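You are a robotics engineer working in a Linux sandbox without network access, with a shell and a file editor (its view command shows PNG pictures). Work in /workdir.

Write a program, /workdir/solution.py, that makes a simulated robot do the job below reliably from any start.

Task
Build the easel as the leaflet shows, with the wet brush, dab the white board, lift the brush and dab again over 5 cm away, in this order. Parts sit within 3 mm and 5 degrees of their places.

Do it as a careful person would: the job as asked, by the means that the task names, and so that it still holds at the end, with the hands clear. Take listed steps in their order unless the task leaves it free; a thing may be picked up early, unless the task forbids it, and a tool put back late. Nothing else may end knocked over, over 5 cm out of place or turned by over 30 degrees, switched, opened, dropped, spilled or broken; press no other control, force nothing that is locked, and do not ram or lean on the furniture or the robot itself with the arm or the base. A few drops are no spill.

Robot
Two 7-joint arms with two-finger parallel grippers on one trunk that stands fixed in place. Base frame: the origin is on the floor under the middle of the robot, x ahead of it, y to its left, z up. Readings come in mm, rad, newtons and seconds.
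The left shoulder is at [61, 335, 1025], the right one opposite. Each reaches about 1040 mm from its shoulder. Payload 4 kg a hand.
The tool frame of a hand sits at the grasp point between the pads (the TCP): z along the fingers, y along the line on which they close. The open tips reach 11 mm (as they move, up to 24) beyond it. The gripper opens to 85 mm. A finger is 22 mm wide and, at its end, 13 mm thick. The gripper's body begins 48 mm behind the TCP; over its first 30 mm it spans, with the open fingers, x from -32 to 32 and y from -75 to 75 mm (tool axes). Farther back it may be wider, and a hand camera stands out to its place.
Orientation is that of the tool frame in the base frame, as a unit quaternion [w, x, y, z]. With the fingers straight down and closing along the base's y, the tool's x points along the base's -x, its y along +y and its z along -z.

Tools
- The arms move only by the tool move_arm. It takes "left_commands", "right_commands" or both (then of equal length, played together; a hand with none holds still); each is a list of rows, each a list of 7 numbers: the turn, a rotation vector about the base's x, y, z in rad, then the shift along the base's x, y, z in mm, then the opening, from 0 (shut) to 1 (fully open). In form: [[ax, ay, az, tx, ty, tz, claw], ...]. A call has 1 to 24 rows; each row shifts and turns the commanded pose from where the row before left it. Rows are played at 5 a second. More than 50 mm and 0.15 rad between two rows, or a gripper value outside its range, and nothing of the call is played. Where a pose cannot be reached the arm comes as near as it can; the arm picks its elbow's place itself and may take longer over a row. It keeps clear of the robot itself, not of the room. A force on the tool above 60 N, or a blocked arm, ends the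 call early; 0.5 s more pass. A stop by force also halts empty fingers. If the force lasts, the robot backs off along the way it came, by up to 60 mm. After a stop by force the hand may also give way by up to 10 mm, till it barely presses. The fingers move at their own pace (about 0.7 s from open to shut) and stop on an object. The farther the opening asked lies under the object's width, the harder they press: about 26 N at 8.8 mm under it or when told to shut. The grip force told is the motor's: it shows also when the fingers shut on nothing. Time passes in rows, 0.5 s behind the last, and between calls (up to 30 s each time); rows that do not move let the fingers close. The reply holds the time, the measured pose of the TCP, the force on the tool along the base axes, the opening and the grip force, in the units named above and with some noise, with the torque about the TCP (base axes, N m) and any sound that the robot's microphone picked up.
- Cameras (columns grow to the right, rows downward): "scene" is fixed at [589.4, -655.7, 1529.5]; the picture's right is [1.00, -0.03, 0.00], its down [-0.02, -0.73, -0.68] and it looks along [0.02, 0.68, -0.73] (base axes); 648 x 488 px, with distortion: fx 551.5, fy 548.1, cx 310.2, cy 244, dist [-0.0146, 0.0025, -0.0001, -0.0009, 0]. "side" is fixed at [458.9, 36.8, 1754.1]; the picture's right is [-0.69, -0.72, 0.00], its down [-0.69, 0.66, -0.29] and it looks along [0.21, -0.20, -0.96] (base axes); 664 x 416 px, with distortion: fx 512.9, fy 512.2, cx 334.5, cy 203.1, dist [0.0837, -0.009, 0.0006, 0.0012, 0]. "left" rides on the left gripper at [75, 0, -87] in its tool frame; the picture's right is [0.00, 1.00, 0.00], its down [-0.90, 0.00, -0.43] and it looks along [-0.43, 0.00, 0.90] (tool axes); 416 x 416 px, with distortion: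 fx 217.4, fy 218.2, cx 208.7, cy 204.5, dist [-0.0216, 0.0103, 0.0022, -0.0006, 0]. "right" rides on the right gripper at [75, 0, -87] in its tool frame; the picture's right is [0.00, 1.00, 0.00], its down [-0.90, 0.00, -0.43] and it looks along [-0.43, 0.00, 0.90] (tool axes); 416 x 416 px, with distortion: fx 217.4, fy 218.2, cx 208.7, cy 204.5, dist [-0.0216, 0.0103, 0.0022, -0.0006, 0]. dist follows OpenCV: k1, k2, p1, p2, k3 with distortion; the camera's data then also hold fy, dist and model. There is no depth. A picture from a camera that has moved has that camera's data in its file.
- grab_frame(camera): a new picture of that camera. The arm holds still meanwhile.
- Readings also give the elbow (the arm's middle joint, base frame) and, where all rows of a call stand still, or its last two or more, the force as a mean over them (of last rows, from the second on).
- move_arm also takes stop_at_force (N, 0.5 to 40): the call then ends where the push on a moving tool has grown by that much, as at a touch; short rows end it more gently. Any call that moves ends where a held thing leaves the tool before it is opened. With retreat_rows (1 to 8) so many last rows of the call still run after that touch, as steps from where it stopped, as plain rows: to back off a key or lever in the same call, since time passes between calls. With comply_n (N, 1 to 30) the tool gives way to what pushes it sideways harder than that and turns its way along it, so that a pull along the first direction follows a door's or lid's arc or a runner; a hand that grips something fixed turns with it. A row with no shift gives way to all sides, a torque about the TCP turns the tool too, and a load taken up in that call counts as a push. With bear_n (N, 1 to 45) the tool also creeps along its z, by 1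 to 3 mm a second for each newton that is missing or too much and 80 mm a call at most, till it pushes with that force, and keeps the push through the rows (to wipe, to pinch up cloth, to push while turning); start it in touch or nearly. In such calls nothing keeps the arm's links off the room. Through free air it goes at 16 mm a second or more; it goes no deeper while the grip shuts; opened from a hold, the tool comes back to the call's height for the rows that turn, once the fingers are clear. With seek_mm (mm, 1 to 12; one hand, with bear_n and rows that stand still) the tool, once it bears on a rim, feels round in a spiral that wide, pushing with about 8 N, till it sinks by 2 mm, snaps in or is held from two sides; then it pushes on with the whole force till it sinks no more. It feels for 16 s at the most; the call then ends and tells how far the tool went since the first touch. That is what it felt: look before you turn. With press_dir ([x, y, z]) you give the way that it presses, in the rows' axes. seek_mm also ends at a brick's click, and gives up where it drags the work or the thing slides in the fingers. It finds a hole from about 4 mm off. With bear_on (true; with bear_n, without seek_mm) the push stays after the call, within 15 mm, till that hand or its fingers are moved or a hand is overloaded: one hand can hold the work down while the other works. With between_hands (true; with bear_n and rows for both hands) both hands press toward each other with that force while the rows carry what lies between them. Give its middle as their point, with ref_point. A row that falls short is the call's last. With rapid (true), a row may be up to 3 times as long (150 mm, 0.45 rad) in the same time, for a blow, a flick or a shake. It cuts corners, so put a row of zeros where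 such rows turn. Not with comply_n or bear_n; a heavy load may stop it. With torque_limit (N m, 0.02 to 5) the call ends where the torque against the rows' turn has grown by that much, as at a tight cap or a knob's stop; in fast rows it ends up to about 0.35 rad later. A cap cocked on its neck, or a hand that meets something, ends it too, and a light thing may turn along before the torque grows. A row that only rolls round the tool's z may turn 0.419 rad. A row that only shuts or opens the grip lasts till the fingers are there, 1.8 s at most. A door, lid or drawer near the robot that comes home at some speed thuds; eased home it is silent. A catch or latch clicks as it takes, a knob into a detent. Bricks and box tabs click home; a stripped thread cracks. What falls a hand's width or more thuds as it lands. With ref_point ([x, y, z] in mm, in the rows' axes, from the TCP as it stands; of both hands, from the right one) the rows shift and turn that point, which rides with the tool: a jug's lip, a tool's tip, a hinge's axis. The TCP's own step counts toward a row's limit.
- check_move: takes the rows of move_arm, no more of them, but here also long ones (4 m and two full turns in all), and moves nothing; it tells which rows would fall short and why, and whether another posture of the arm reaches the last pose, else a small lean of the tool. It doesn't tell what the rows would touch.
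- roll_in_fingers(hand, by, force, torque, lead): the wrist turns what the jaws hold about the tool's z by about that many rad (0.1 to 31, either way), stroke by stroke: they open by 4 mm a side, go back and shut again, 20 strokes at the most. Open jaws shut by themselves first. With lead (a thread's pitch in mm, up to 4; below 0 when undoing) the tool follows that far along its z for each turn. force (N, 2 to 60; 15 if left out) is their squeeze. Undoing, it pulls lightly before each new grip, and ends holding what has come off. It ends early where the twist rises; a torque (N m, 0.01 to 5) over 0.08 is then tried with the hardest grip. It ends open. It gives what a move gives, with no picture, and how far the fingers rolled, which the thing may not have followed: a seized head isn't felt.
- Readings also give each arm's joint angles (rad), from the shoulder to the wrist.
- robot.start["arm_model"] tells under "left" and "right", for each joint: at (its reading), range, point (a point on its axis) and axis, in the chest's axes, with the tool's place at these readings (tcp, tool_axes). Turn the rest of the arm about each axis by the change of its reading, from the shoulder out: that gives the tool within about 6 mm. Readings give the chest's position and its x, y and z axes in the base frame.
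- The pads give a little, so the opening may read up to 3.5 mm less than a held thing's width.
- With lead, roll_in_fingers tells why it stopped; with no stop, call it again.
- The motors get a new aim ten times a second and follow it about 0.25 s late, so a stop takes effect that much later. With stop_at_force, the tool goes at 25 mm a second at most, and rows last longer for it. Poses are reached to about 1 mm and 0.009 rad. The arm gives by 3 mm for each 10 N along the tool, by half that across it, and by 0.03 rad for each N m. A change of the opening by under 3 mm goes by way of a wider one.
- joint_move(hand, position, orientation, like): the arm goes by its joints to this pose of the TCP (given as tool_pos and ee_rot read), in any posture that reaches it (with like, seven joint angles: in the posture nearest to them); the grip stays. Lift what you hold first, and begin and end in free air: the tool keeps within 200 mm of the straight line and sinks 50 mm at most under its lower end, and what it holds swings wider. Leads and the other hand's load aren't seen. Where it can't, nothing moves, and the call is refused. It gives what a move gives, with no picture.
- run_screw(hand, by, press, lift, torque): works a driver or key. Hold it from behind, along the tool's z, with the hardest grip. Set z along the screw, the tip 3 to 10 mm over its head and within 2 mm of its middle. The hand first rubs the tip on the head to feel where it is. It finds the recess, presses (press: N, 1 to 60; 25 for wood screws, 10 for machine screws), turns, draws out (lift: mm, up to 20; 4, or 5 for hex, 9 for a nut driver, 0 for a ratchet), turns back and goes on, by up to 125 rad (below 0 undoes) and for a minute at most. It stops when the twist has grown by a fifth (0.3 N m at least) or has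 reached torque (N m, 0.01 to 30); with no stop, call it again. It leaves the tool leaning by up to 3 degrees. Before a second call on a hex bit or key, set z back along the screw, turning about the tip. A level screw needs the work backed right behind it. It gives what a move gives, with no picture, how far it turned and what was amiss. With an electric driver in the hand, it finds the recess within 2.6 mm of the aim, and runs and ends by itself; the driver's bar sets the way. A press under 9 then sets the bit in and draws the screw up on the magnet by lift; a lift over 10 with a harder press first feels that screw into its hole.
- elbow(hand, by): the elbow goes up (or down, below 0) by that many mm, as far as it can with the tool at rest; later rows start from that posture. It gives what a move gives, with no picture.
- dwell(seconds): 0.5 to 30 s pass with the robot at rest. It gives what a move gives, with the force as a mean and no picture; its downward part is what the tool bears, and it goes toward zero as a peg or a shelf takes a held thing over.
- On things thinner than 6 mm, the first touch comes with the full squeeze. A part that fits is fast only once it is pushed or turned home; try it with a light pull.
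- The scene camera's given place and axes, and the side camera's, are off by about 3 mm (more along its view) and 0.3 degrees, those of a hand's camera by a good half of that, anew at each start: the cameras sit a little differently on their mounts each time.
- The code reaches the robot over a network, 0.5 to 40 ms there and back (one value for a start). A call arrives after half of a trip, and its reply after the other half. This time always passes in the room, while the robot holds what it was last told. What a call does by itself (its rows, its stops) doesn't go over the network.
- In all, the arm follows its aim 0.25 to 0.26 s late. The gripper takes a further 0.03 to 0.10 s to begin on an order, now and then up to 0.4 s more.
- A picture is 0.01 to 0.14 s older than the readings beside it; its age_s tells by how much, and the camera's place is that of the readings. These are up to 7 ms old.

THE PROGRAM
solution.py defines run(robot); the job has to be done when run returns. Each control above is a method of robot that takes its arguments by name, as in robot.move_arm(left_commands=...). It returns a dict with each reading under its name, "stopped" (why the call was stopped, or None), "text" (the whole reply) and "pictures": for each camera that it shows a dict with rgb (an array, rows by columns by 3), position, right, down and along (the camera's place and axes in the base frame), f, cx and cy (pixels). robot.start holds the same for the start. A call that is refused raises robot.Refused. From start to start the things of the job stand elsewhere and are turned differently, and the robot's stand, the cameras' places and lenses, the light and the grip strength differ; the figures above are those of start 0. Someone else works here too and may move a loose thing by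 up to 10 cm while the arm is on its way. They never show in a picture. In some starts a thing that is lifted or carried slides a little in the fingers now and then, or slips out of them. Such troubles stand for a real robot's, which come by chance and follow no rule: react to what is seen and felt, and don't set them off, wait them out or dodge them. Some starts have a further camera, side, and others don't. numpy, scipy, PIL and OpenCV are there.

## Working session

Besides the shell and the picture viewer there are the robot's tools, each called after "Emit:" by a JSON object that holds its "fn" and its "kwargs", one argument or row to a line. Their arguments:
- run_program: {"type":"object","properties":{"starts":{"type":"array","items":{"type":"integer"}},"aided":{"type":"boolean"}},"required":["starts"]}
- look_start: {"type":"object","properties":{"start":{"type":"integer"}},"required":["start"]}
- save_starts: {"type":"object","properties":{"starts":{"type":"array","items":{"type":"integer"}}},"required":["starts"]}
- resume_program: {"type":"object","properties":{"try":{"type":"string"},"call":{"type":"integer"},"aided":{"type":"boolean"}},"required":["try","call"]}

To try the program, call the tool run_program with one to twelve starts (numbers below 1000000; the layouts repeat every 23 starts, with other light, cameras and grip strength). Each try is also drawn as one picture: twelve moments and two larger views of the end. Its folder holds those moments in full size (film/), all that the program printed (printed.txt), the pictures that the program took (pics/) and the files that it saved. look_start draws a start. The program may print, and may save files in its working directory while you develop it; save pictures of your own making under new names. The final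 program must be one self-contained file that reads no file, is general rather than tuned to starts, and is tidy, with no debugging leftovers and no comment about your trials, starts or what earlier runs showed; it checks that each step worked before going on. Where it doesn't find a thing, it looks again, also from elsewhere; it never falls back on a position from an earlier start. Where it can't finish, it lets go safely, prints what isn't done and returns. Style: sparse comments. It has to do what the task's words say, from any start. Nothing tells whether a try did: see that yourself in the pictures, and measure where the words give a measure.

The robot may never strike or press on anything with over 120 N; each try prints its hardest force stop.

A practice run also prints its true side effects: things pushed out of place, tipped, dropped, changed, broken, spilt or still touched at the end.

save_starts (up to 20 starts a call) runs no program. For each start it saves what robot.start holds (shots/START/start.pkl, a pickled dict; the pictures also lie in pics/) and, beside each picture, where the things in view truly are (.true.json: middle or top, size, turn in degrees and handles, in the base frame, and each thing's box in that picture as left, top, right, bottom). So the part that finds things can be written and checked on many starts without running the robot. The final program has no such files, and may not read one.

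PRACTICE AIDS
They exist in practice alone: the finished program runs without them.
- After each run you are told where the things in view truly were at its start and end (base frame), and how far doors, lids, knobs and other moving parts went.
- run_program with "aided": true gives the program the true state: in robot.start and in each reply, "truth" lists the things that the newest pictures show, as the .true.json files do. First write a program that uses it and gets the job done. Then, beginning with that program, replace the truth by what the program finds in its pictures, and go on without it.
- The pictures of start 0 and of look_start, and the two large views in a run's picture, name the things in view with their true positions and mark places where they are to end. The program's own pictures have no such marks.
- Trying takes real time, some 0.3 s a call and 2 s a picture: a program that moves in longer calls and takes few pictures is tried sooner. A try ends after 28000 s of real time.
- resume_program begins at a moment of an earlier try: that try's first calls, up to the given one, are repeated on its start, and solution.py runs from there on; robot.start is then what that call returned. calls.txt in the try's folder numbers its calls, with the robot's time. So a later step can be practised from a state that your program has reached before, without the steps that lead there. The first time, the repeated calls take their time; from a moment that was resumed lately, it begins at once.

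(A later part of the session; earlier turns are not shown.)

```bash
cd /workdir; cat src/d_arm.py src/e_drive.py
```

```text
# ---------------------------------------------------------------- arms

LENS = pose((75, 0, -87), np.array([[0, 1, 0], [-0.9026, 0, -0.4305], [-0.4305, 0, 0.9026]]).T)
BACK = shift(0, 0, -60)
LINK, TRUNK_FRONT, TRUNK_TOP = 56.0, 130.0, 1100.0
WAYS_OUT = unit([(0, 0, 1), (-0.6, 0, 1), (-1, 0, 0.6), (-1, 0, 0), (1, 0, 0), (1, 0, 1)]
                + [(x, y, z) for y in (-1, 1) for x, z in ((0, 0), (0, 1), (-1, 1), (1, 0.3))])
HALF_WAYS = np.array([(1, 0, 0, 0, 0, 0, 0), (0, 1, 1, 1, 1, 1, 1), (1, 1, 1, 1, 0, 0, 0), (0, 0, 0, 0, 1, 1, 1)])
SEEDS = [[0, 0.8, 0, 1.2, a, b, c] for a, b in ((0, 0.9), (0, -0.7), (1.3, 1), (-1.3, 1)) for c in (-1.7, 1.7)]
WRIST_BALLS = np.array([[0, 0, -66, 23], [0, 20, -86, 29], [0, -20, -86, 29], [0, 0, -118, 41],
                        [0, 0, -155, 41], [0, 0, -195, 41], [0, 0, -235, 43], [0, 0, -275, 47],
                        [-44, 10, -92, 17], [-44, -10, -92, 17], [-44, 0, -114, 21],
                        [50, 0, -117, 13], [82, 0, -101, 24],
                        [60, 0, -158, 26], [60, 26, -158, 26], [60, -26, -158, 26]], float)


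def hand_balls(width):
    """The gripper as balls (x, y, z, radius) in the tool frame; the first twelve are the pads."""
    half, tip = width / 2, tip_reach(width)
    pads = [[x, half + 7, tip - z, 7] for z in (6.5, 18, 30) for x in (-5, 5)]
    links = [[-4, half + 23, tip - 49, 11], [4, half + 23, tip - 49, 11], [0, half / 2 + 46, tip / 2 - 47, 10], [-7, half + 9, tip - 46, 10], [7, half + 9, tip - 46, 10],
             [-9, half / 2 + 11, -46, 11], [9, half / 2 + 11, -46, 11],
             [0, 69, -44, 12], [0, 67, -64, 12], [0, 63, -84, 14]]
    both = [[x, s * y, z, r] for x, y, z, r in pads + links for s in (1, -1)]
    return np.vstack([both, WRIST_BALLS])


class Chain:
    """Kinematics of one arm, for many postures at once."""

    def __init__(self, start, side):
        model = start["arm_model"][side]
        chest = pose(start["chest position"], np.array(start["chest axes"]).T)
        self.zero = np.array(model["at"])
        self.low, self.high = np.array(model["range"]).T
        self.points = apply(chest, model["point"])
        self.axes = unit(np.array(model["axis"]) @ chest[:3, :3].T)
        self.tool = chest @ pose(model["tcp"], Rotation.from_matrix(np.array(model["tool_axes"]).T).as_matrix())
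        self.twists = np.zeros((7, 4, 4))
        for twist, axis, point in zip(self.twists, self.axes, self.points):
            twist[:3, :3], twist[:3, 3] = np.cross(np.eye(3), axis), np.cross(point, axis)
        self.shoulder = self.points[1]

    def forward(self, q):
        angle = (q - self.zero)[..., None, None]
        T = np.eye(4) + np.sin(angle) * self.twists + (1 - np.cos(angle)) * (self.twists @ self.twists)
        for i in range(1, 7):
            T[..., i, :, :] = T[..., i - 1, :, :] @ T[..., i, :, :]
        points = (T[..., :3, :3] @ self.points[..., None])[..., 0] + T[..., :3, 3]
        axes = (T[..., :3, :3] @ self.axes[..., None])[..., 0]
        return T[..., 6, :, :] @ self.tool, points, axes

    def jacobian(self, q):
        T, points, axes = self.forward(q)
        J = np.concatenate([axes, np.cross(axes, T[..., None, :3, 3] - points) / 300], -1)
        return T, np.swapaxes(J, -1, -2)

    def step(self, q, goal, pull=0.0, damping=1e-4):
        T, J = self.jacobian(q)
        error = gap(T, goal) / (1, 1, 1, 300, 300, 300)
        pull = (pull + np.zeros_like(q))[..., None]
        Jt = np.swapaxes(J, -1, -2)
        move = (pull + Jt @ np.linalg.solve(J @ Jt + damping * np.eye(6), error[..., None] - J @ pull))[..., 0]
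        move *= np.minimum(1, 0.5 / (np.abs(move).max(-1, keepdims=True) + 1e-9))
        return np.clip(q + move, self.low, self.high), np.linalg.norm(error, axis=-1)

    def room(self, q):
        return np.minimum(q - self.low, self.high - q)

    def strain(self, q):
        """Zero for an easy posture; grows near joint limits and singularities, with a low elbow or a wound-up wrist."""
        room = self.room(q)
        J = self.jacobian(q)[1]
        weakest = np.linalg.svd(J, compute_uv=False)[..., -1]
        elbow = self.forward(q)[1][..., 3, 2] - self.shoulder[2]
        return (np.sum(np.maximum(0, 1 - room / 0.5) ** 2, -1) * 3
                + np.maximum(0, 1 - weakest / 0.25) ** 2 * 3 + np.maximum(0, 1 - elbow / 200) ** 2
                + 1.5 * ramp(q[..., 1], 0.2, -0.1) + ramp(np.abs(q[..., 4]), 1.7, 2.5))

    def solve(self, goals, near=None, seeds=SEEDS):
        """An elbow-up posture for each goal and its strain, infinite where there is none."""
        goals = np.array(goals)[:, None]
        q = np.tile(seeds if near is None else seeds + [near], (len(goals), 1, 1))
        for i in range(36):
            cramp = np.sign(q - (self.low + self.high) / 2) * np.maximum(0, 0.4 - self.room(q))
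            pull = -0.3 * (q * (0, 0, 1, 0, 0.05, 0, 0) + cramp)
            q, error = self.step(q, goals, pull * (i < 30), 1e-2 if i < 12 else 1e-4)
        cost = np.where(error < 2e-3, self.strain(q) + 0.1 * np.abs(q[..., 4]) + 0.2 * np.abs(q[..., 2]), np.inf)
        if near is not None:
            cost += 0.05 * np.sum((q - near)[..., [0, 2, 4]] ** 2, -1)
        best = cost.argmin(1)
        return q[np.arange(len(q)), best], cost.min(1)

    def advance(self, q, goal):
        """The posture in which the controller reaches a nearby goal, and whether it does."""
        before = q
        for _ in range(3):
            q, error = self.step(q, goal)
        cornered = self.room(q) < np.minimum(self.room(before) - 1e-3, 0.08)
        return q, (error < 3e-3) & ~cornered.any(-1) & (np.abs(q - before).max(-1) < 0.45)

    def follow(self, q, path):
        """Postures that the controller passes on a path, or None if it would fall short."""
        postures = []
        for goal in path:
            q, reached = self.advance(q, goal)
            if not reached:
                return None
            postures.append(q)
        return np.array(postures)

    def fan(self, q):
        """Postures along each way out, once with the tool kept level and once with it free to tilt."""
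        ways = np.tile(np.c_[0 * WAYS_OUT, WAYS_OUT * 20 / 300], (2, 1))[..., None]
        weights = np.repeat([[1, 1, 1, 1, 1, 1], [0.03, 0.03, 0.03, 1, 1, 1]], len(WAYS_OUT), 0)[..., None]
        postures = [np.tile(q, (len(ways), 1))]
        for _ in range(12):
            J = self.jacobian(postures[-1])[1] * weights
            Jt = np.swapaxes(J, -1, -2)
            postures.append(postures[-1] + (Jt @ np.linalg.solve(J @ Jt + 2e-3 * np.eye(6), ways))[..., 0])
        return np.array(postures[1:])

    def balls(self, q, hand):
        T, points, _ = self.forward(q)
        links = [points[..., a, :] + (points[..., b, :] - points[..., a, :]) * t
                 for a, b, ts in ((1, 3, (0.3, 0.5, 0.7, 0.85)), (3, 5, np.linspace(0, 1, 7))) for t in ts]
        centres = np.concatenate([hand[:, :3] @ np.swapaxes(T[..., :3, :3], -1, -2) + T[..., None, :3, 3],
                                  np.stack(links, -2)], -2)
        return centres, np.r_[hand[:, 3], np.full(len(links), LINK)]


class Arm:
    def __init__(self, robot, side, world):
        self.robot, self.side, self.world = robot, side, world
        self.chain = Chain(robot.start, side)
        self.other = self.load = None
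        self.opening = 85.0
        self.read(robot.start)
        self.aim = self.T

    def read(self, reply):
        get = lambda name: reply[f"{self.side}_{name}"]
        self.T = pose(get("tool_pos"), Rotation.from_quat(np.roll(get("ee_rot"), -1)).as_matrix())
        self.q, self.force, self.width = np.array(get("joint angles")), np.array(get("force")), get("gripper_width")
        if self.load:
            self.load.T = self.T @ self.load.grip

    def call(self, name, **arguments):
        reply = getattr(self.robot, name)(**arguments)
        self.read(reply)
        self.other.read(reply)
        self.aim = self.T
        for arm in (self, self.other):
            if arm.load and arm.width < 1.5:
                arm.load.lost = True
                raise Slipped(arm, arm.unload())
        return reply

    def rows(self, path):
        poses = np.array([self.aim] + list(path))
        return np.c_[gap(poses[:-1], poses[1:]), np.full(len(path), self.opening / 85)].tolist()

    def play(self, path, settle=1, **options):
        """Run through the poses; returns why the arm stopped early, if it did."""
        path = [T for A, B in zip([self.aim, *path], path) for T in line(A, B, 48, 0.145)]
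        rows = self.rows(path + path[-1:] * settle)
        for i in range(0, len(rows), 24):
            reply = self.call("move_arm", **{f"{self.side}_commands": rows[i:i + 24]}, **options)
            if reply["stopped"]:
                return reply["stopped"]
            if i + 24 < len(path) and distance(self.T, path[i + 23])[0] > 25:
                return None
        # A small miss is mostly the motors' scatter, so only part of it is made up for.
        miss = gap(path[-1], self.T)
        if np.linalg.norm(miss[3:]) < 1.6 and np.linalg.norm(miss[:3]) < 0.02 and "bear_n" not in options:
            self.aim = shift(-0.6 * miss[3:]) @ self.T
        return None

    def move(self, goal, step=20.0, **options):
        return self.play(line(self.aim, goal, step), **options)

    def set_opening(self, width):
        self.opening = width
        self.play([self.aim], settle=0)

    def take_up(self, thing, grip):
        """Note that the shut fingers hold the thing; they have drawn it into their middle plane."""
        self.load, thing.holder = thing, self
        thing.grip = shift((apply(inv(self.T), thing.T[:3, 3]) - grip[:3, 3]) * (1, 0, 1)) @ grip
        thing.T = self.T @ thing.grip

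    def unload(self):
        thing, self.load = self.load, None
        thing.holder = thing.grip = None
        return thing

    def body(self):
        centres, radii = self.chain.balls(self.q, hand_balls(self.width))
        return apply(self.T @ inv(self.chain.forward(self.q)[0]), centres), radii

    def balls(self, q=None):
        hand = hand_balls(self.width if self.load else self.opening)
        if self.load:
            balls = self.load.shape.balls
            hand = np.vstack([hand, np.c_[apply(self.load.grip, balls[:, :3]), balls[:, 3]]])
        return self.chain.balls(self.q if q is None else q, hand)

    def clearance(self, q):
        """The least distance from the arm to the room, the trunk and the other arm, for each posture."""
        centres, radii = self.balls(q)
        room = self.world.clearance(centres)
        trunk = np.maximum(centres[..., 0] - TRUNK_FRONT, centres[..., 2] - TRUNK_TOP)
        room = np.minimum(room, np.where(radii < LINK, trunk, np.inf))
        theirs, sizes = self.other.balls()
        apart = (cdist(centres.reshape(-1, 3), theirs) - sizes).min(-1).reshape(room.shape)
        return (np.minimum(room, apart - 15) - radii).min(-1)

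    def passable(self, q, stops, width, thing, at=None, ignore=()):
        """The posture after the bare hand has gone straight through the stops, or None if it cannot.

        The thing is taken to be at the pose given, or else out of the way.
        """
        for start, stop in zip(stops, stops[1:]):
            postures = None if q is None else self.chain.follow(q, line(start, stop, 10))
            if postures is None:
                return None
            centres, radii = self.chain.balls(postures, hand_balls(width))
            room = np.minimum(self.world.clearance(centres, self.world.things, low=True),
                              self.world.nearest(centres, (thing, *ignore)) - 4 * (radii > 15))
            if at is not None:
                room = np.minimum(room, thing.shape.clearance(apply(inv(at), centres)))
            q = postures[-1] if (room - radii).min() > 1 else None
        return q

    def serves(self, q, thing, grip, target):
        """Whether the arm, holding the thing so, can lower it to the target and then draw back."""
        put = target @ inv(grip)
        span = 16 if abs(grip[1, 0]) > 0.9 else 40
        return (self.passable(q, [put, put @ BACK], span, thing, target) is not None
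                and self.passable(q, [put, shift(target[:3, 2] * 40) @ put], span - 11, thing) is not None)

    def ways_out(self, T, q, free):
        """Free paths away from a pose, and the postures at their ends."""
        chain = self.chain
        postures = chain.fan(q)
        paths = chain.forward(postures)[0]
        paths[..., :3, 3] += (T - chain.forward(q)[0])[:3, 3]
        easy = (chain.strain(postures) < chain.strain(q) + 1) & (chain.room(postures) > np.minimum(chain.room(q) - 0.01, 0.15)).all(-1)
        good = np.logical_and.accumulate(free(postures) & easy)
        ends = [(k, i) for k in (1, 3, 6, 11) for i in np.flatnonzero(good[k])]
        return [[]] + [list(paths[:k + 1, i]) for k, i in ends], np.array([q] + [postures[end] for end in ends])

    def effort(self, postures):
        """The length of each path in rows; carrying a thing high up or off the table counts more."""
        poses = self.chain.forward(postures)[0]
        rows = row_counts(poses) + np.abs(np.diff(postures, axis=-2)).max(-1) * 3
        if self.load:
            x, _, z = np.moveaxis((poses @ np.r_[apply(self.load.grip, self.load.shape.centre), 1])[..., :3], -1, 0)
            risk = 3 * ramp(self.world.edge - x, -50, 10) + ramp(z - self.world.table, 120, 400)
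            rows *= 1 + (risk[..., 1:] + risk[..., :-1]) / 2
        return rows.sum(-1)

    def routes(self, goal, q_goal, free):
        """Paths to try, best first: the straight one, then ways out of both ends joined by a sweep of the joints."""
        yield line(self.T, goal, 35, 0.12)
        (ups, starts), (downs, ends) = self.ways_out(self.T, self.q, free), self.ways_out(goal, q_goal, free)
        pairs = lattice(np.arange(len(ups)), np.arange(len(downs))).astype(int)
        for shares, thinning in (([0.5], 1 + len(pairs) // 4000), (HALF_WAYS, 1 + len(pairs) // 500)):
            up, down = np.tile(pairs[::thinning], (len(shares), 1)).T
            qa, qb = starts[up], ends[down]
            middle = qa + (qb - qa) * np.repeat(np.reshape(shares, (len(shares), -1)), len(qa) // len(shares), 0)
            knots = np.stack([0 * qa + self.q, qa, (qa + middle) / 2, middle, (middle + qb) / 2, qb, 0 * qb + q_goal], 1)
            order = np.argsort(self.effort(knots))
            for batch in np.array_split(order, 1 + len(order) // 50):
                for knot in (3, 2, 4):
                    batch = batch[free(knots[batch, knot])]
                for i in batch:
                    postures = np.vstack([np.linspace(qa[i], middle[i], 120), np.linspace(middle[i], qb[i], 120)])
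                    if free(postures[::8]).all():
                        sweep = self.chain.forward(postures)[0]
                        length = np.cumsum(row_counts(sweep))
                        picks = np.searchsorted(length, np.linspace(0, length[-1], int(length[-1]) + 2)[1:-1])
                        yield ups[up[i]] + list(sweep[1:][picks]) + downs[down[i]][::-1] + [goal]

    def free_test(self, q_goal, margin, sag):
        """A test for postures on the way; near the two ends it asks for little more room than there is.

        A held thing is given room to sag by that much, should it slide in the fingers.
        """
        def room(q):
            if not sag:
                return self.clearance(q)[..., None]
            T = self.chain.forward(q)[0] @ self.load.grip
            sagged = self.load.shape.balls[::2, :3] @ np.swapaxes(T[..., :3, :3], -1, -2) + T[..., None, :3, 3] - Z * sag
            return np.stack([self.clearance(q), self.world.clearance(sagged, low=True).min(-1) + 14], -1)

        def free(q, slack=0.0):
            away = np.linalg.norm(self.chain.forward(q)[0][..., None, :3, 3] - places, axis=-1)
            need = np.minimum(max(margin, 16), (at_ends + 0.07 * away[..., None]).min(-2))
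            return (room(q) >= need - slack * np.abs(need)).all(-1)

        ends = np.array([self.q, q_goal])
        places, at_ends = self.chain.forward(ends)[0][:, :3, 3], np.minimum(0.7 * room(ends), room(ends)) - 0.5
        return free

    def route(self, goal, q_goal, margin, sag):
        """A free path to the goal and the posture at its end, or None."""
        free, best = self.free_test(q_goal, margin, sag), None
        for path in itertools.islice(self.routes(goal, q_goal, free), 30):
            q = self.chain.follow(self.q, path)
            if q is None or not free(q, 0.25).all() or not free(np.linspace(np.vstack([self.q, q[:-1]]), q, 5)[1:-1], 0.25).all():
                continue
            excess = float(self.chain.strain(q[-1]) - self.chain.strain(q_goal))
            if best is None or excess < best[0]:
                best = excess, path, q[-1]
            if excess < 0.25:
                break
        return best and best[1:]

    def raise_elbow(self):
        q = self.chain.solve([self.T], self.q)[0][0]
        height = self.chain.forward(np.array([self.q, q]))[1][:, 3, 2]
        if height[1] - height[0] > 30 and self.clearance(self.q) > 15:
            self.call("elbow", hand=self.side, by=float(height[1] - height[0]))

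    def unwind(self):
        """Rise well clear of the table and let the joints take an easy posture there."""
        paths, ends = self.ways_out(self.T, self.q, self.free_test(self.q, 12, 0))
        places = self.chain.forward(ends)[0][:, :3, 3]
        path = paths[np.argmax(np.minimum(places[:, 2], self.world.table + 380) + self.clearance(ends) - 20 * self.chain.strain(ends))]
        if path:
            self.play(path)
        handy = np.array([560, 0.9 * self.chain.shoulder[1], self.world.table + 330])
        goals = [pose(handy, self.T[:3, :3]) if self.load else tool(handy, -Z, -Y), self.T]
        for goal, q, strain in zip(goals, *self.chain.solve(goals)):
            if self.T[2, 3] > self.world.table + 270 and np.isfinite(strain) and self.clearance(q) > 40:
                with suppress(self.robot.Refused):
                    self.call("joint_move", hand=self.side, position=goal[:3, 3].tolist(), like=q.tolist(),
                              orientation=np.roll(Rotation.from_matrix(goal[:3, :3]).as_quat(), 1).tolist())
                    return

    def plan(self, goals, costs, margin, check):
        """A goal's index and a path to it; the easiest postures come first, then those with the wrist set as it is."""
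        easiest, kept = self.chain.solve(goals, self.q), self.chain.solve(goals, self.q, [])
        kept[1][np.abs(kept[0] - easiest[0]).max(1) < 1] = np.inf
        for q, strain in (easiest, kept):
            total = strain + costs
            fine = (i for i in np.argsort(total)
                    if total[i] < 50 and self.clearance(q[i]) >= margin and (not check or check(i, q[i])))
            for i in itertools.islice(fine, 8):
                found = (self.load and self.route(goals[i], q[i], margin, 45)) or self.route(goals[i], q[i], margin, 0)
                if found and (not check or check(i, found[1])):
                    return i, found[0]
        raise NoWay(f"the {self.side} arm finds no way")

    def run_along(self, path):
        """Play the path; a held thing may have slid, so it goes the last stretch gently."""
        far = np.linalg.norm(np.array(path)[:, :3, 3] - path[-1][:3, 3], axis=1) > 100
        if not self.load:
            return self.play(path)
        n = np.flatnonzero(far).max(initial=-1) + 1
        return (n and self.play(path[:n], settle=0)) or self.play(path[n:], stop_at_force=5)

    def travel(self, goals, costs=0.0, margin=12, check=None):
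        """Go to the easiest of the goals that can be reached (and passes the check); returns its index."""
        costs = costs + np.zeros(len(goals))
        for _ in range(3):
            self.raise_elbow()
            i, path = self.plan(goals, costs, margin, check)
            if self.run_along(path) or (2 < distance(self.T, goals[i])[0] < 15 and self.move(goals[i], stop_at_force=10)):
                raise Trouble(f"the {self.side} arm met something on its way")
            if distance(self.T, goals[i])[0] < 6:
                return i
            costs[i] += 2
        raise Trouble(f"the {self.side} arm keeps falling short")


def row_counts(poses):
    steps = gap(poses[..., :-1, :, :], poses[..., 1:, :, :])
    return np.maximum(np.linalg.norm(steps[..., :3], axis=-1) / 0.11, np.linalg.norm(steps[..., 3:], axis=-1) / 32)


def viewpoint(target, reach, azimuth, dip, roll=0.0, above=0.3):
    """The tool pose from which the hand camera sees the target clear of the fingers."""
    along = heading(azimuth, dip)
    right = heading(azimuth - np.pi / 2)
    camera = pose(target - along * reach, np.array([right, np.cross(along, right), along]).T)
    return camera @ turn(Z * roll) @ turn(-X * above) @ inv(LENS)
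```

```bash
cd /workdir; cat src/f_world.py src/f_x_slide.py src/g_job.py
```

```text
# ---------------------------------------------------------------- the table

FLAT = np.array([1e-5, 1e-5, 0.2, 15, 15, 1e-3])
IN_SLOT = np.array([0.01, 0.06, 0.01, 0.7, 1.5, 0.3])
IN_HAND = np.array([0.15, 0.004, 0.004, 0.3, 10, 10])
FREE = np.array([0.1, 0.1, 0.1, 8, 8, 8])
CELL = 8.0


def likely_places(group, views, table, centre, span, swing):
    """Poses, best first, at which the first of a rigid group of things would explain the pictures' shades."""
    base = flat(*group[0].T[:2, 3], table, yaw_of(group[0].T))
    probes = [(point, shade, weight / len(points)) for thing in group for points, shade, weight in thing.shape.probes
              for point in apply(inv(base) @ thing.T, points)]
    pitch, rim = 3.0, 45
    xs, ys = (c + pitch * np.arange(-rim - int(s / pitch), rim + 1 + int(s / pitch)) for c, s in zip(centre, span))
    grid = np.stack(np.meshgrid(xs, ys, [table], indexing="ij"), -1)[:, :, 0]
    shades = [np.dstack([view.shades() * view.free[..., None], view.free]) for view in views]
    maps = {}
    for level in {round(point[2] / 5) for point, _, _ in probes}:
        total = sum(sample(image, view.project(grid + Z * level * 5)) for view, image in zip(views, shades))
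        maps[level] = np.moveaxis(cv2.GaussianBlur(total[..., :5] / (total[..., 5:] + 0.3), (0, 0), 0.7), -1, 0).copy()
    yaws = yaw_of(base) + np.arange(-swing, swing, 4) * DEG
    scores = np.zeros((len(yaws), len(xs) - 2 * rim, len(ys) - 2 * rim), np.float32)
    for score, yaw in zip(scores, yaws):
        R = turn(Z * yaw)[:2, :3]
        for point, shade, weight in probes:
            i, j = np.clip(np.round(R @ point / pitch).astype(int), -rim, rim) + rim
            score += weight * maps[round(point[2] / 5)][shade, i:i + score.shape[0], j:j + score.shape[1]]
    best, turns = scores.max(0), scores.argmax(0)
    for _ in range(3):
        i, j = np.unravel_index(best.argmax(), best.shape)
        if best[i, j] < 0.15 * sum(max(weight, 0) for _, _, weight in probes):
            return
        yield flat(xs[i + rim], ys[j + rim], table, yaws[turns[i, j]]) @ inv(base)
        best[max(i - 5, 0):i + 6, max(j - 5, 0):j + 6] = 0


def distinct(poses, shape, count):
    found = []
    for T in poses:
        if len(found) < count and all(shape.apart(T, other) > 10 for other in found):
            found.append(T)
    return found


def slid_poses(thing, views):
    """Poses to try for a held thing: as it was, a little slid, then wherever between the pads its shade shows."""
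    hand, grip, shape, pitch = thing.holder.T, thing.grip, thing.shape, 2.5
    for sink, spin in itertools.product((0, 8, 17), (0, 0.12, -0.12)):
        yield shift(-Z * sink) @ hand @ turn(Y * spin, Z * 14) @ grip
    if not thing.pinched():
        return
    n = int(shape.radius / pitch) + 6
    steps = pitch * np.arange(-2 * n, 2 * n + 1)
    plane = lattice(steps, 0, steps + 10).reshape(len(steps), -1, 3)
    shown = np.zeros(plane.shape[:2], np.float32)
    for view in views:
        facing = abs(unit(apply(inv(hand), view.T[:3, 3]))[1])
        shade = (view.shades()[..., shape.shade] - 0.5) * view.free
        shown += ramp(facing, 0.1, 0.4) * sample(shade, view.project(apply(hand, plane)))
    plane, found = plane[n:-n, n:-n], []
    for spin in np.arange(-1.6, 1.6, 5 / shape.radius):
        centred = turn(Y * spin) @ shift(-apply(grip, shape.centre) * (1, 0, 1)) @ grip
        solid = np.float32(shape.clearance(apply(inv(centred), plane - Z * 10)) < 0)
        scores = cv2.matchTemplate(shown, solid - 0.9 * cv2.blur(solid, (9, 9)), cv2.TM_CCORR)
        scores[cv2.dilate(solid, np.ones((11, 13)))[::-1, ::-1] == 0] = -np.inf
        for _ in range(3):
            i, j = np.unravel_index(scores.argmax(), scores.shape)
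            found.append((scores[i, j], hand @ shift(plane[i, j]) @ centred))
            scores[max(i - 4, 0):i + 5, max(j - 4, 0):j + 5] = -np.inf
    yield from distinct([T for _, T in sorted(found, key=lambda pair: -pair[0])], shape, 20)


def fallen_poses(thing, views, world):
    """Poses, best first, at which a thing lying about would explain the shades that nothing else explains."""
    shape, random = thing.shape, np.random.default_rng(0)
    inside = random.uniform(shape.corners.min(0), shape.corners.max(0), (400, 3))
    probes = [(inside[shape.clearance(inside) < 0][:50], shape.shade, 2)] + shape.probes
    points = np.vstack([points for points, _, _ in probes]) - shape.centre
    weights = np.vstack([np.tile(np.eye(5)[shade] * weight / len(points), (len(points), 1)) for points, shade, weight in probes])
    maps = [world.unexplained(view, thing) for view in views]

    def score(R, middles, blurred):
        placed = points @ np.swapaxes(R, 1, 2) + middles[:, None]
        floating = ((shape.corners - shape.centre) @ R[:, 2].T).min(0) + middles[:, 2] - world.table
        total = sum(np.einsum("pks,ks->p", sample(image, view.project(placed)), weights[:, :4]) for view, image in zip(views, blurred))
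        return total / len(views) - np.maximum(floating / 100, -floating / 10)

    spots = lattice(np.arange(world.edge, 980, 6), np.arange(-520, 520, 6), world.table + np.array([3, 20, 40]))
    seen = sum(sample(image[..., shape.shade], view.project(spots).reshape(-1, 3, 2)).ravel() for view, image in zip(views, maps))
    odds = np.maximum(seen, 0.01) ** 4
    R = Rotation.random(8000, random_state=0).as_matrix()
    lying = Rotation.from_euler("yz", np.c_[random.choice([-1, 1], 4000) * np.pi / 2, random.uniform(0, 2 * np.pi, 4000)])
    R[::2] = lying.as_matrix()
    middles = random.choice(spots, len(R), p=odds / odds.sum()) - np.einsum("pij,pj->pi", R, random.choice(points[:50], len(R)))
    middles[:, 2] = world.table - ((shape.corners - shape.centre) @ R[:, 2].T).min(0) + 18 * (random.random(len(R)) < 0.2)
    for blur, keep, rounds in ((4, 500, 25), (2, 200, 40), (1, 60, 60)):
        blurred = [cv2.GaussianBlur(image, (0, 0), blur) for image in maps]
        scores = score(R, middles, blurred)
        best = np.argsort(-scores)[:keep]
        R, middles, scores = R[best], middles[best], scores[best]
        for _ in range(rounds):
            steps = random.normal(size=(keep, 6)) * blur * random.random((keep, 1))
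            trial = Rotation.from_rotvec(steps[:, :3] * 0.05).as_matrix() @ R, middles + steps[:, 3:] * 2
            gain = score(*trial, blurred) - scores
            better = gain > 0
            R[better], middles[better], scores[better] = trial[0][better], trial[1][better], (scores + gain)[better]
    return distinct([pose(middles[i], R[i]) @ shift(-shape.centre) for i in np.argsort(-scores)], shape, 8)


class World:
    """The table with the job's things on it, and the heights of whatever else stands there."""

    def __init__(self, robot):
        self.robot = robot
        self.table, self.edge = 740.0, 480.0
        self.things = []
        self.arms = left, right = [Arm(robot, side, self) for side in ("left", "right")]
        left.other, right.other = right, left
        self.fixed = [name for name in robot.start["pictures"] if name not in ("left", "right")]
        self.cameras = {name: Camera(0.3, 3) for name in self.fixed + ["left", "right"]}
        self.origin = np.array([380.0, -700.0, 0.0])
        self.size = np.array([100, 176, 36])
        self.heights = np.zeros(self.size[:2])
        self.room = None

    def look(self, name):
        return View(self.robot.grab_frame(camera=name)["pictures"][name], self.cameras[name], self)

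    def overview(self):
        return [self.look(name) for name in self.fixed]

    def find(self, group, views, centre=(720, 0), span=(230, 430), enough=0.45, swing=88):
        """Search the pictures for a group of things that stand together; says whether it was found."""
        before = group[0].T
        best = enough, before
        for change in likely_places(group, views, self.table, centre, span, swing):
            carry(group, change @ before)
            share = fit([group], views, FLAT, reaches=(5, 4, 3, 3))
            self.debug.append(round(float(share), 2))
            if share > best[0]:
                best = share, group[0].T
            if share > 0.6:
                break
        carry(group, best[1])
        return best[1] is not before

    def align(self, views):
        """Work out how the fixed cameras sit on their mounts from the things already found."""
        for view in views:
            view.camera.error = np.zeros(6)
        fit([self.things], views, FLAT / 1e4, [view.camera for view in views], reaches=(14, 10, 7, 5, 3))

    def cells(self):
        axes = [o + CELL * np.arange(n) for o, n in zip(self.origin + Z * (self.table + 4), self.size)]
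        return np.stack(np.meshgrid(*axes, indexing="ij"), -1)

    def map_clutter(self, views):
        """Carve away all space through which a camera sees the bare table or a known thing."""
        cells = self.cells()
        full, empty = np.zeros((2,) + cells.shape[:3], bool)
        for view in views:
            h, w = view.free.shape
            rays = view.rays(np.stack(np.meshgrid(np.arange(1, w, 3), np.arange(1, h, 3)), -1))
            known = view.depth(rays.reshape(-1, 3), self.things).reshape(rays.shape[:2]).astype(np.float32)
            known = cv2.resize(cv2.erode(np.minimum(known, 1e4), np.ones((3, 3))), (w, h), interpolation=cv2.INTER_NEAREST)
            bare = cv2.erode(cv2.blur(view.shades()[..., TABLE], (3, 3)), np.ones((3, 3)))
            seen = sample(np.dstack([view.free, bare, known]), view.project(cells).reshape(len(cells), -1, 2))
            free, bare, known = np.moveaxis(seen.reshape(cells.shape), -1, 0)
            ahead = np.linalg.norm(cells - view.T[:3, 3], axis=-1) < known
            empty |= (free > 0.9) & ahead & ((bare > 0.6) | (known < 9e3))
            full |= (free > 0.9) & ahead
        rows = np.flatnonzero(empty[:, 40:-40, 0].mean(1) > 0.3)
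        self.edge = cells[rows[0], 0, 0, 0] - CELL / 2
        heights = np.cumprod(full & ~empty, -1).sum(-1) * CELL
        heights[:rows[0] + 2] = 0
        for thing in self.things:
            heights[thing.shape.clearance(apply(inv(thing.T), cells[:, :, 0])) < 14] = 0
        self.heights = heights * cv2.morphologyEx(np.uint8(heights > 0), cv2.MORPH_OPEN, np.ones((3, 3)))
        self.room = distance_transform_edt(cells[..., 2] - self.table > self.heights[..., None]) * CELL - CELL / 2

    def unexplained(self, view, thing):
        """For each pixel and shade, 1 if it shows that shade with no known cause, -1 if it shows bare table."""
        h, w = view.free.shape
        rays = view.rays(np.stack(np.meshgrid(np.arange(w), np.arange(h)), -1)).reshape(-1, 3)
        cells = self.cells()
        clutter = cells[cells[..., 2] - self.table < self.heights[..., None]]
        taken = np.zeros((h, w), np.uint8)
        for pixel, far in zip(view.project(clutter), np.linalg.norm(clutter - view.T[:3, 3], axis=1)):
            cv2.circle(taken, tuple(int(x) for x in pixel), int(CELL * view.K[0, 0] / far), 1, -1)
        shades = view.shades()
        known = np.repeat(taken[..., None], 4, -1)
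        for other in self.things:
            if other is not thing:
                hit = np.isfinite(view.depth(rays, [other])).reshape(h, w)
                known[..., other.shape.shade] |= cv2.dilate(np.uint8(hit), np.ones((5, 5)))
        return (shades[..., :4] * (1 - known) - shades[..., TABLE:]) * view.free[..., None]

    def clearance(self, points, ignore=(), low=False):
        """How far the points are from the table and from what stands on it."""
        room = points[..., 2] - self.table - (0 if low else 15)
        room = np.maximum(room, self.edge - 10 - points[..., 0])
        if self.room is None:
            return np.minimum(room, np.maximum(points[..., 2] - self.table - 230, self.edge + 40 - points[..., 0]))
        return np.minimum(room, self.nearest(points, ignore))

    def nearest(self, points, ignore=()):
        at = (points - self.origin - Z * (self.table + 4)) / CELL
        cell = np.clip(np.round(at).astype(int), 0, self.size - 1)
        room = np.hypot(self.room[tuple(np.moveaxis(cell, -1, 0))], np.linalg.norm(at - cell, axis=-1) * CELL)
        for thing in self.things:
            if thing not in ignore and not thing.holder and not thing.lost:
                local = apply(inv(thing.T), points)
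                near = np.linalg.norm(local - thing.shape.centre, axis=-1) < thing.shape.radius + 90
                room[near] = np.minimum(room[near], thing.shape.clearance(local[near]))
        return room


# ---------------------------------------------------------------- sliding the foot

def foot_path(world, foot, keep_off, content):
    """Poses through which the foot can slide to a handy place, facing the robot; one pose if it is at one.

    The built easel is to keep off the points given, each with a distance and a weight;
    a place that is worse than the best by no more than content will do.
    """
    steps = np.array([10.0, 10.0, 10 * DEG])
    start = np.r_[foot.T[:2, 3], yaw_of(foot.T)]
    x, y, yaw = np.meshgrid(*(start[i] + steps[i] * (np.arange(2 * n + 1) - n) for i, n in enumerate((17, 17, 27))), indexing="ij")
    span = np.arange(-280, 281, 4)
    room = world.nearest(lattice(start[0] + span, start[1] + span, world.table + 20), [foot]).reshape(len(span), -1)
    rim = np.vstack([fence(75, 65, 0), box(-75, 75, -65, 65, 0, 0)[::2]]) @ (1, 1j, 0)
    rim = (x + 1j * y)[..., None] + np.exp(1j * yaw)[..., None] * rim
    free = room[tuple(np.round((part - middle - span[0]) / 4).astype(int)
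                      for part, middle in zip((rim.real, rim.imag), start))].min(-1)
    overhang = world.edge - rim.real.min(-1)
    toll = 3 * ramp(free, 45, 0) ** 2 + 30 * ramp(free, 8, -4) + 30 * ramp(overhang, 0, 40) + 3 * ramp(x, 720, 800)
    behind = np.stack([x - 30 * np.sin(yaw), y + 30 * np.cos(yaw)], -1)
    stretch = np.linalg.norm(behind - world.arms[0].chain.shoulder[:2], axis=-1)
    unhandy = (3 * (wrap(yaw + 100 * DEG) / (10 * DEG)) ** 2 + 12 * (np.maximum(stretch - 640, 0) / 40) ** 2
               + 2 * (np.maximum(np.abs(y - 20) - 40, 0) / 30) ** 2 + 4 * toll + 100 * ramp(overhang, -4, 20))
    for point, reach, weight in keep_off:
        unhandy += weight * ramp(np.hypot(x - point[0], y - point[1]), reach, 0.75 * reach)
    lengths = np.linalg.norm(lattice(*[(-1, 0, 1)] * 3), axis=1).reshape(3, 3, 3)
    value = unhandy
    for _ in range(45):
        value = np.minimum(value, grey_erosion(value, structure=-lengths, mode="nearest") + toll)
    nodes = [np.array(x.shape) // 2]
    while unhandy[tuple(nodes[-1])] > value[tuple(nodes[-1])] + content * (len(nodes) == 1) and len(nodes) < 45:
        near = np.clip(nodes[-1] + lattice(*[(-1, 0, 1)] * 3).astype(int), 0, np.array(x.shape) - 1)
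        nodes.append(near[np.argmin(value[tuple(near.T)] + np.where(lengths.ravel() > 0, lengths.ravel(), np.inf))])
    places = start + steps * (nodes - nodes[0])
    places[1:-1] = uniform_filter1d(places, 3, axis=0)[1:-1]
    return np.array([flat(x, y, world.table, yaw) for x, y, yaw in places])


def wall_presses():
    """Tool poses, in the foot's frame, with the shut fingers 6 mm outside a wall: [wall, spot, lean and roll]."""
    tips, presses = hand_balls(0)[:4], []
    for wall, spot, out, aside, roll in lattice(range(4), (-35, 0, 35), (3, 20, 36), (-25, 0, 25), range(4)):
        T = turn(Y * out * DEG) @ turn(X * aside * DEG) @ turn(Z * roll * np.pi / 2) @ turn(Y * np.pi)
        centres = apply(T, tips[:, :3])
        place = np.array([(75, 65)[int(wall) % 2] + 13, spot * (1 if wall < 2 else -1), 11.5])
        place -= (centres[:, 0].min(), centres[:, 1].mean(), centres[:, 2].min())
        presses.append(turn(Z * wall * np.pi / 2) @ shift(place) @ T)
    return np.reshape(presses, (4, 3, -1, 4, 4))


def press_progress(arm, foot, path, presses):
    """For each press, the arm's postures along the path, how many steps it lasts, and its strain."""
    world, hand = arm.world, hand_balls(0)
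    postures, lasts, strain = np.zeros((len(presses), len(path), 7)), np.zeros(len(presses), int), np.zeros(len(presses))
    goals = path[0] @ presses
    wrists = np.linalg.norm(goals[:, :3, 3] - 310 * goals[:, :3, 2] - arm.chain.shoulder, axis=1)
    balls = hand[:, :3] @ np.swapaxes(goals[:, :3, :3], 1, 2) + goals[:, None, :3, 3]
    live = np.flatnonzero((wrists < 735) & ((world.nearest(balls, [foot]) - hand[:, 3]).min(1) > 3))
    if len(live):
        q, cost = arm.chain.solve(goals[live])
        live, q = live[cost < 4], q[cost < 4]
    for k, place in enumerate(path):
        if not len(live):
            break
        q, good = arm.chain.advance(q, place @ presses[live])
        centres, radii = arm.chain.balls(q, hand)
        now = arm.chain.strain(q)
        good &= (now < 4) & ((world.clearance(centres, [foot], low=True) - radii).min(1) > 3)
        live, q = live[good], q[good]
        postures[live, k], lasts[live], strain[live] = q, k, np.maximum(strain[live], now[good])
    return postures, lasts, strain


def strokes(world, foot, path):
    """Ways for the two hands to slide the foot between them, best first: (steps, a press for each arm)."""
    presses, hand = wall_presses(), hand_balls(0)
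    flat_presses, numbers = presses.reshape(-1, 4, 4), np.arange(presses[..., 0, 0].size).reshape(presses.shape[:3])
    runs = [press_progress(arm, foot, path, flat_presses) for arm in world.arms]
    found = []
    for wall, spot in np.ndindex(4, 3):
        sides = []
        for arm, (postures, lasts, strain), own in zip(world.arms, runs, (numbers[wall, spot], numbers[wall - 2, spot])):
            best = [i for i in sorted(own, key=lambda i: strain[i] - lasts[i])[:10] if lasts[i]]
            sides.append([(i, lasts[i], strain[i], *arm.chain.balls(postures[i, :lasts[i] + 1], hand)) for i in best])
        for (i, n, a, these, radii), (j, m, b, those, _) in itertools.product(*sides):
            steps = min(n, m)
            apart = np.linalg.norm(these[:steps + 1, :, None] - those[:steps + 1, None], axis=-1) - radii - radii[:, None]
            steps = int(np.logical_and.accumulate(apart.min((1, 2)) > 26).sum()) - 1
            if steps > 0:
                found.append((steps - 0.4 * (a + b) - 0.4 * (spot != 1), steps, flat_presses[[i, j]]))
    return [(steps, pair) for _, steps, pair in sorted(found, key=lambda stroke: -stroke[0])]

# ---------------------------------------------------------------- the job

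class Job:
    def __init__(self, robot):
        self.world = world = World(robot)
        self.left, self.right = world.arms

        def thing(name, shape, x=0, z=0, way=None):
            return Thing(name, shape, shift(x, 0, world.table + z), way)

        self.foot, self.tray = thing("foot", FOOT), thing("parts tray", TRAY)
        self.cheeks = [thing("cheek", CHEEK, x, 6, CHEEK_WAY) for x in (0, -42)]
        self.bar = thing("cross bar", BAR, 42, 9, BAR_WAY)
        self.block, self.board = thing("board holder", BLOCK), thing("board", BOARD, 0, 6, BOARD_WAY)
        self.rest, self.brush = thing("brush rest", REST), thing("brush", BRUSH, 0, 28, BRUSH_WAY)
        self.easel, self.marks = [self.foot], []
        self.parks = {arm: self.parking(arm) for arm in world.arms}
        self.groups = [self.easel, [self.tray, *self.cheeks, self.bar], [self.block, self.board], [self.rest, self.brush]]

    # ------------------------------------------------------------ looking

    def parking(self, arm):
        """Poses beside the work, and how much the arm would hide from the fixed cameras at each."""
        places = lattice((450, 360, 270), np.sign(arm.chain.shoulder[1]) * np.array([500, 430, 600]), (1060, 1130))
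        poses = np.array([tool(place, -Z, -Y) for place in places])
        centres, radii = arm.balls(arm.chain.solve(poses)[0])
        hidden = np.zeros(len(poses))
        for name in self.world.fixed:
            eye = np.array(self.world.robot.start["pictures"][name]["position"])
            rays = unit(lattice((560, 700, 840), np.linspace(-280, 280, 5), self.world.table + 50) - eye)
            aside = np.linalg.norm(np.cross((centres - eye)[:, :, None], rays), axis=-1)
            hidden += (aside < radii[:, None] + 10).any(1).mean(-1)
        return poses, 6 * hidden + np.linalg.norm(places - places[0], axis=1) / 300

    def park(self, arm):
        poses, costs = self.parks[arm]
        if np.linalg.norm(poses[:, :3, 3] - arm.T[:3, 3], axis=1)[costs < costs.min() + 0.5].min() > 5:
            try:
                arm.travel(poses, costs)
            except NoWay:
                arm.unwind()
                arm.travel(poses, costs)

    def aim_camera(self, arm, target, reach, azimuth, dip, roll=0):
        """Bring the hand's camera to about there (angles in degrees), unless it is there already."""
        options = lattice((0, 40, 90), (0, 15, -15, 30, -30), (0, 10, -10))
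        goals = np.array([viewpoint(target, reach + far, (azimuth + round_) * DEG, (dip + up) * DEG, roll * DEG)
                          for far, round_, up in options])
        if not (np.abs(gap(goals, arm.T)) < np.repeat([0.08, 20], 3)).all(1).any():
            arm.travel(goals, np.abs(options) @ (0.012, 0.03, 0.03), margin=25)

    def look_from(self, arm, *where):
        try:
            self.aim_camera(arm, *where)
        except NoWay:
            self.park(arm.other)
            self.aim_camera(arm, *where)
        return self.world.look(arm.side)

    def survey(self):
        world = self.world
        for arm in sorted(world.arms, key=lambda arm: -abs(arm.T[1, 3])):
            self.park(arm)
        world.things.clear()
        overview, missing = world.overview(), list(self.groups)
        views = list(overview)
        for spots in (((690, 220, 10), (720, 50, 35)), ((800, 150, 0), (620, 0, 50)), ((760, 330, -15), (800, -60, 25))):
            for arm, side in ((self.left, 1), (self.right, -1)):
                for x, y, azimuth in spots:
                    views.append(self.look_from(arm, np.array([x, side * y, world.table]), 400, -side * azimuth, 62))
                self.park(arm)
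            for group in list(missing):
                world.things += group
                if world.find(group, views, enough=0.36, swing=180):
                    missing.remove(group)
                    world.align(overview)
                else:
                    del world.things[-len(group):]
            if not missing:
                break
        else:
            raise Trouble(f"the {missing[0][0].name} was not found")
        world.map_clutter(views)
        close = self.calibrate()
        fit(self.groups, views + close, FLAT, [world.cameras[name] for name in world.fixed], reaches=(4, 3, 3))
        world.debug.append([round(match(g), 2) for g in self.groups])
        for group in [group for group in self.groups if match(group) < 0.45]:
            if not world.find(group, views + close, swing=180):
                self.search(group, [])
        world.map_clutter(views + close)
        self.find_front(views + close)

    def calibrate(self):
        """Work out how the hand cameras sit on their mounts from pictures all round the foot."""
        world, foot = self.world, self.foot
        cameras = [world.cameras[arm.side] for arm in world.arms]
        for _ in range(3):
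            views = []
            for arm, side in ((self.left, 1), (self.right, -1)):
                for azimuth, dip, roll in ((65, 55, 0), (30, 75, 100), (0, 55, 0), (30, 75, -100)):
                    views.append(self.look_from(arm, foot.at(0, 0, FOOT_TOP), 230, -side * azimuth, dip, roll))
                self.park(arm)
            fit([[foot]], views, FLAT + (0, 0, 0, 0, 0, 3), cameras, reaches=(6, 4, 3, 2, 2, 2))
            if all(found >= 0.4 * expected for found, expected in foot.matches):
                for group in self.groups[1:]:
                    carry(group, shift(Z * (foot.T[2, 3] - world.table)) @ group[0].T)
                world.table = foot.T[2, 3]
                return views
            for camera in cameras:
                camera.error = np.zeros(6)
            self.search(self.easel, world.overview())
        raise Trouble("the foot does not look as it should")

    def label_evidence(self, view):
        """Above zero if the picture shows that the foot's label is where it is thought to be."""
        evidence = 0.0
        for side in (-1, 1):
            middle = apply(self.foot.T, lattice(np.linspace(-22, 22, 23), side * 65.2, (8, 10, 12)))
            beside = apply(self.foot.T, lattice((-55, -48, -41, 41, 48, 55), side * 65.2, (8, 10, 12)))
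            shown = [points[view.sees(points, self.world.things)] for points in (middle, beside)]
            if len(shown[0]) > 30 and len(shown[1]) > 5:
                label, wall = (np.mean(sample(view.rgb, view.project(points))) for points in shown)
                top, bottom, end = view.project(apply(self.foot.T, [(0, side * 65, 18), (0, side * 65, 0), (1, side * 65, 18)]))
                height = abs(np.linalg.det([bottom - top, unit(end - top)]))
                evidence += side * np.clip((label / wall - 0.8) / 0.15, -1, 1) * ramp(height, 3, 8)
                if height > 3: self.world.debug.append((side, round(float(label / wall), 2), round(float(height), 1)))
        return evidence

    def find_front(self, views):
        foot = self.foot
        evidence = sum(self.label_evidence(view) for view in views)
        for arm, side in itertools.product(self.world.arms, (-1, 1)):
            facing = -side * foot.T[:3, 1]
            if abs(evidence) < 1.2 and facing @ unit(foot.T[:3, 3] - arm.chain.shoulder) > -0.1:
                try:
                    view = self.look_from(arm, foot.at(0, side * 65, 9), 230, np.arctan2(facing[1], facing[0]) / DEG, 50)
                    self.park(arm)
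                except Trouble:
                    continue
                fit([self.easel], [view], FLAT)
                evidence += self.label_evidence(view)
        self.world.debug.append(evidence)
        if abs(evidence) < 0.3:
            raise Trouble("the foot's label was not seen")
        if evidence < 0:
            foot.move(foot.T @ turn(Z * np.pi))

    def search(self, group, views):
        """Find a group that is not where it was, from further places if need be."""
        world, was = self.world, group[0].T[:3, 3]
        print("   search", group[0].name)
        views = list(views)
        for azimuth in (10, 45):
            for arm in world.arms:
                if not arm.load:
                    side = np.sign(arm.chain.shoulder[1])
                    views.append(self.look_from(arm, was + Z * 40, 420, -side * azimuth, 62))
                    self.park(arm)
            if world.find(group, views):
                return
        raise Trouble(f"the {group[0].name} was not found again")

    def stayed(self, group, views):
        """Whether the group still stands where it did; either way its pose is brought up to date."""
        before, poses = group[0].T, [thing.T for thing in group]
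        share = fit([group], views, FLAT)
        if group[0] in (self.tray, self.block):
            for part in group[1:]:
                self.settle_in_slot(part, views)
            share = fit([group], views, FLAT, reaches=(2, 2))
        print("   stayed", group[0].name, round(share, 2), np.sum([t.matches for t in group], 1).ravel().round(), xyz(inv(before) @ group[0].T)[:4])
        if share < 0.6:
            views, fitted = views + self.world.overview(), group[0].T
            share = fit([group], views, FLAT, reaches=(3,))
            carry(group, fitted)
            print("   with overview", round(share, 2))
            if not self.world.find(group, views, before[:2, 3], (130, 130), max(share + 0.12, 0.45)) and share < 0.45:
                for thing, T in zip(group, poses):
                    thing.T = T
                self.search(group, views)
        offset, angle = distance(before, group[0].T)
        return offset < 4 and angle < 3 * DEG

    def glance(self):
        """Check by the fixed cameras that nothing has been moved."""
        views = self.world.overview()
        for group in [group for group in self.groups if group[0] in self.world.things]:
            before = group[0].T
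            share = fit([group], views, FLAT, reaches=(3,))
            carry(group, before)
            self.world.debug.append(round(share, 2))
            if share < 0.4 and sum(n for thing in group for _, n in thing.matches) > 80:
                self.world.find(group, views, before[:2, 3], (130, 130), share + 0.2)
```

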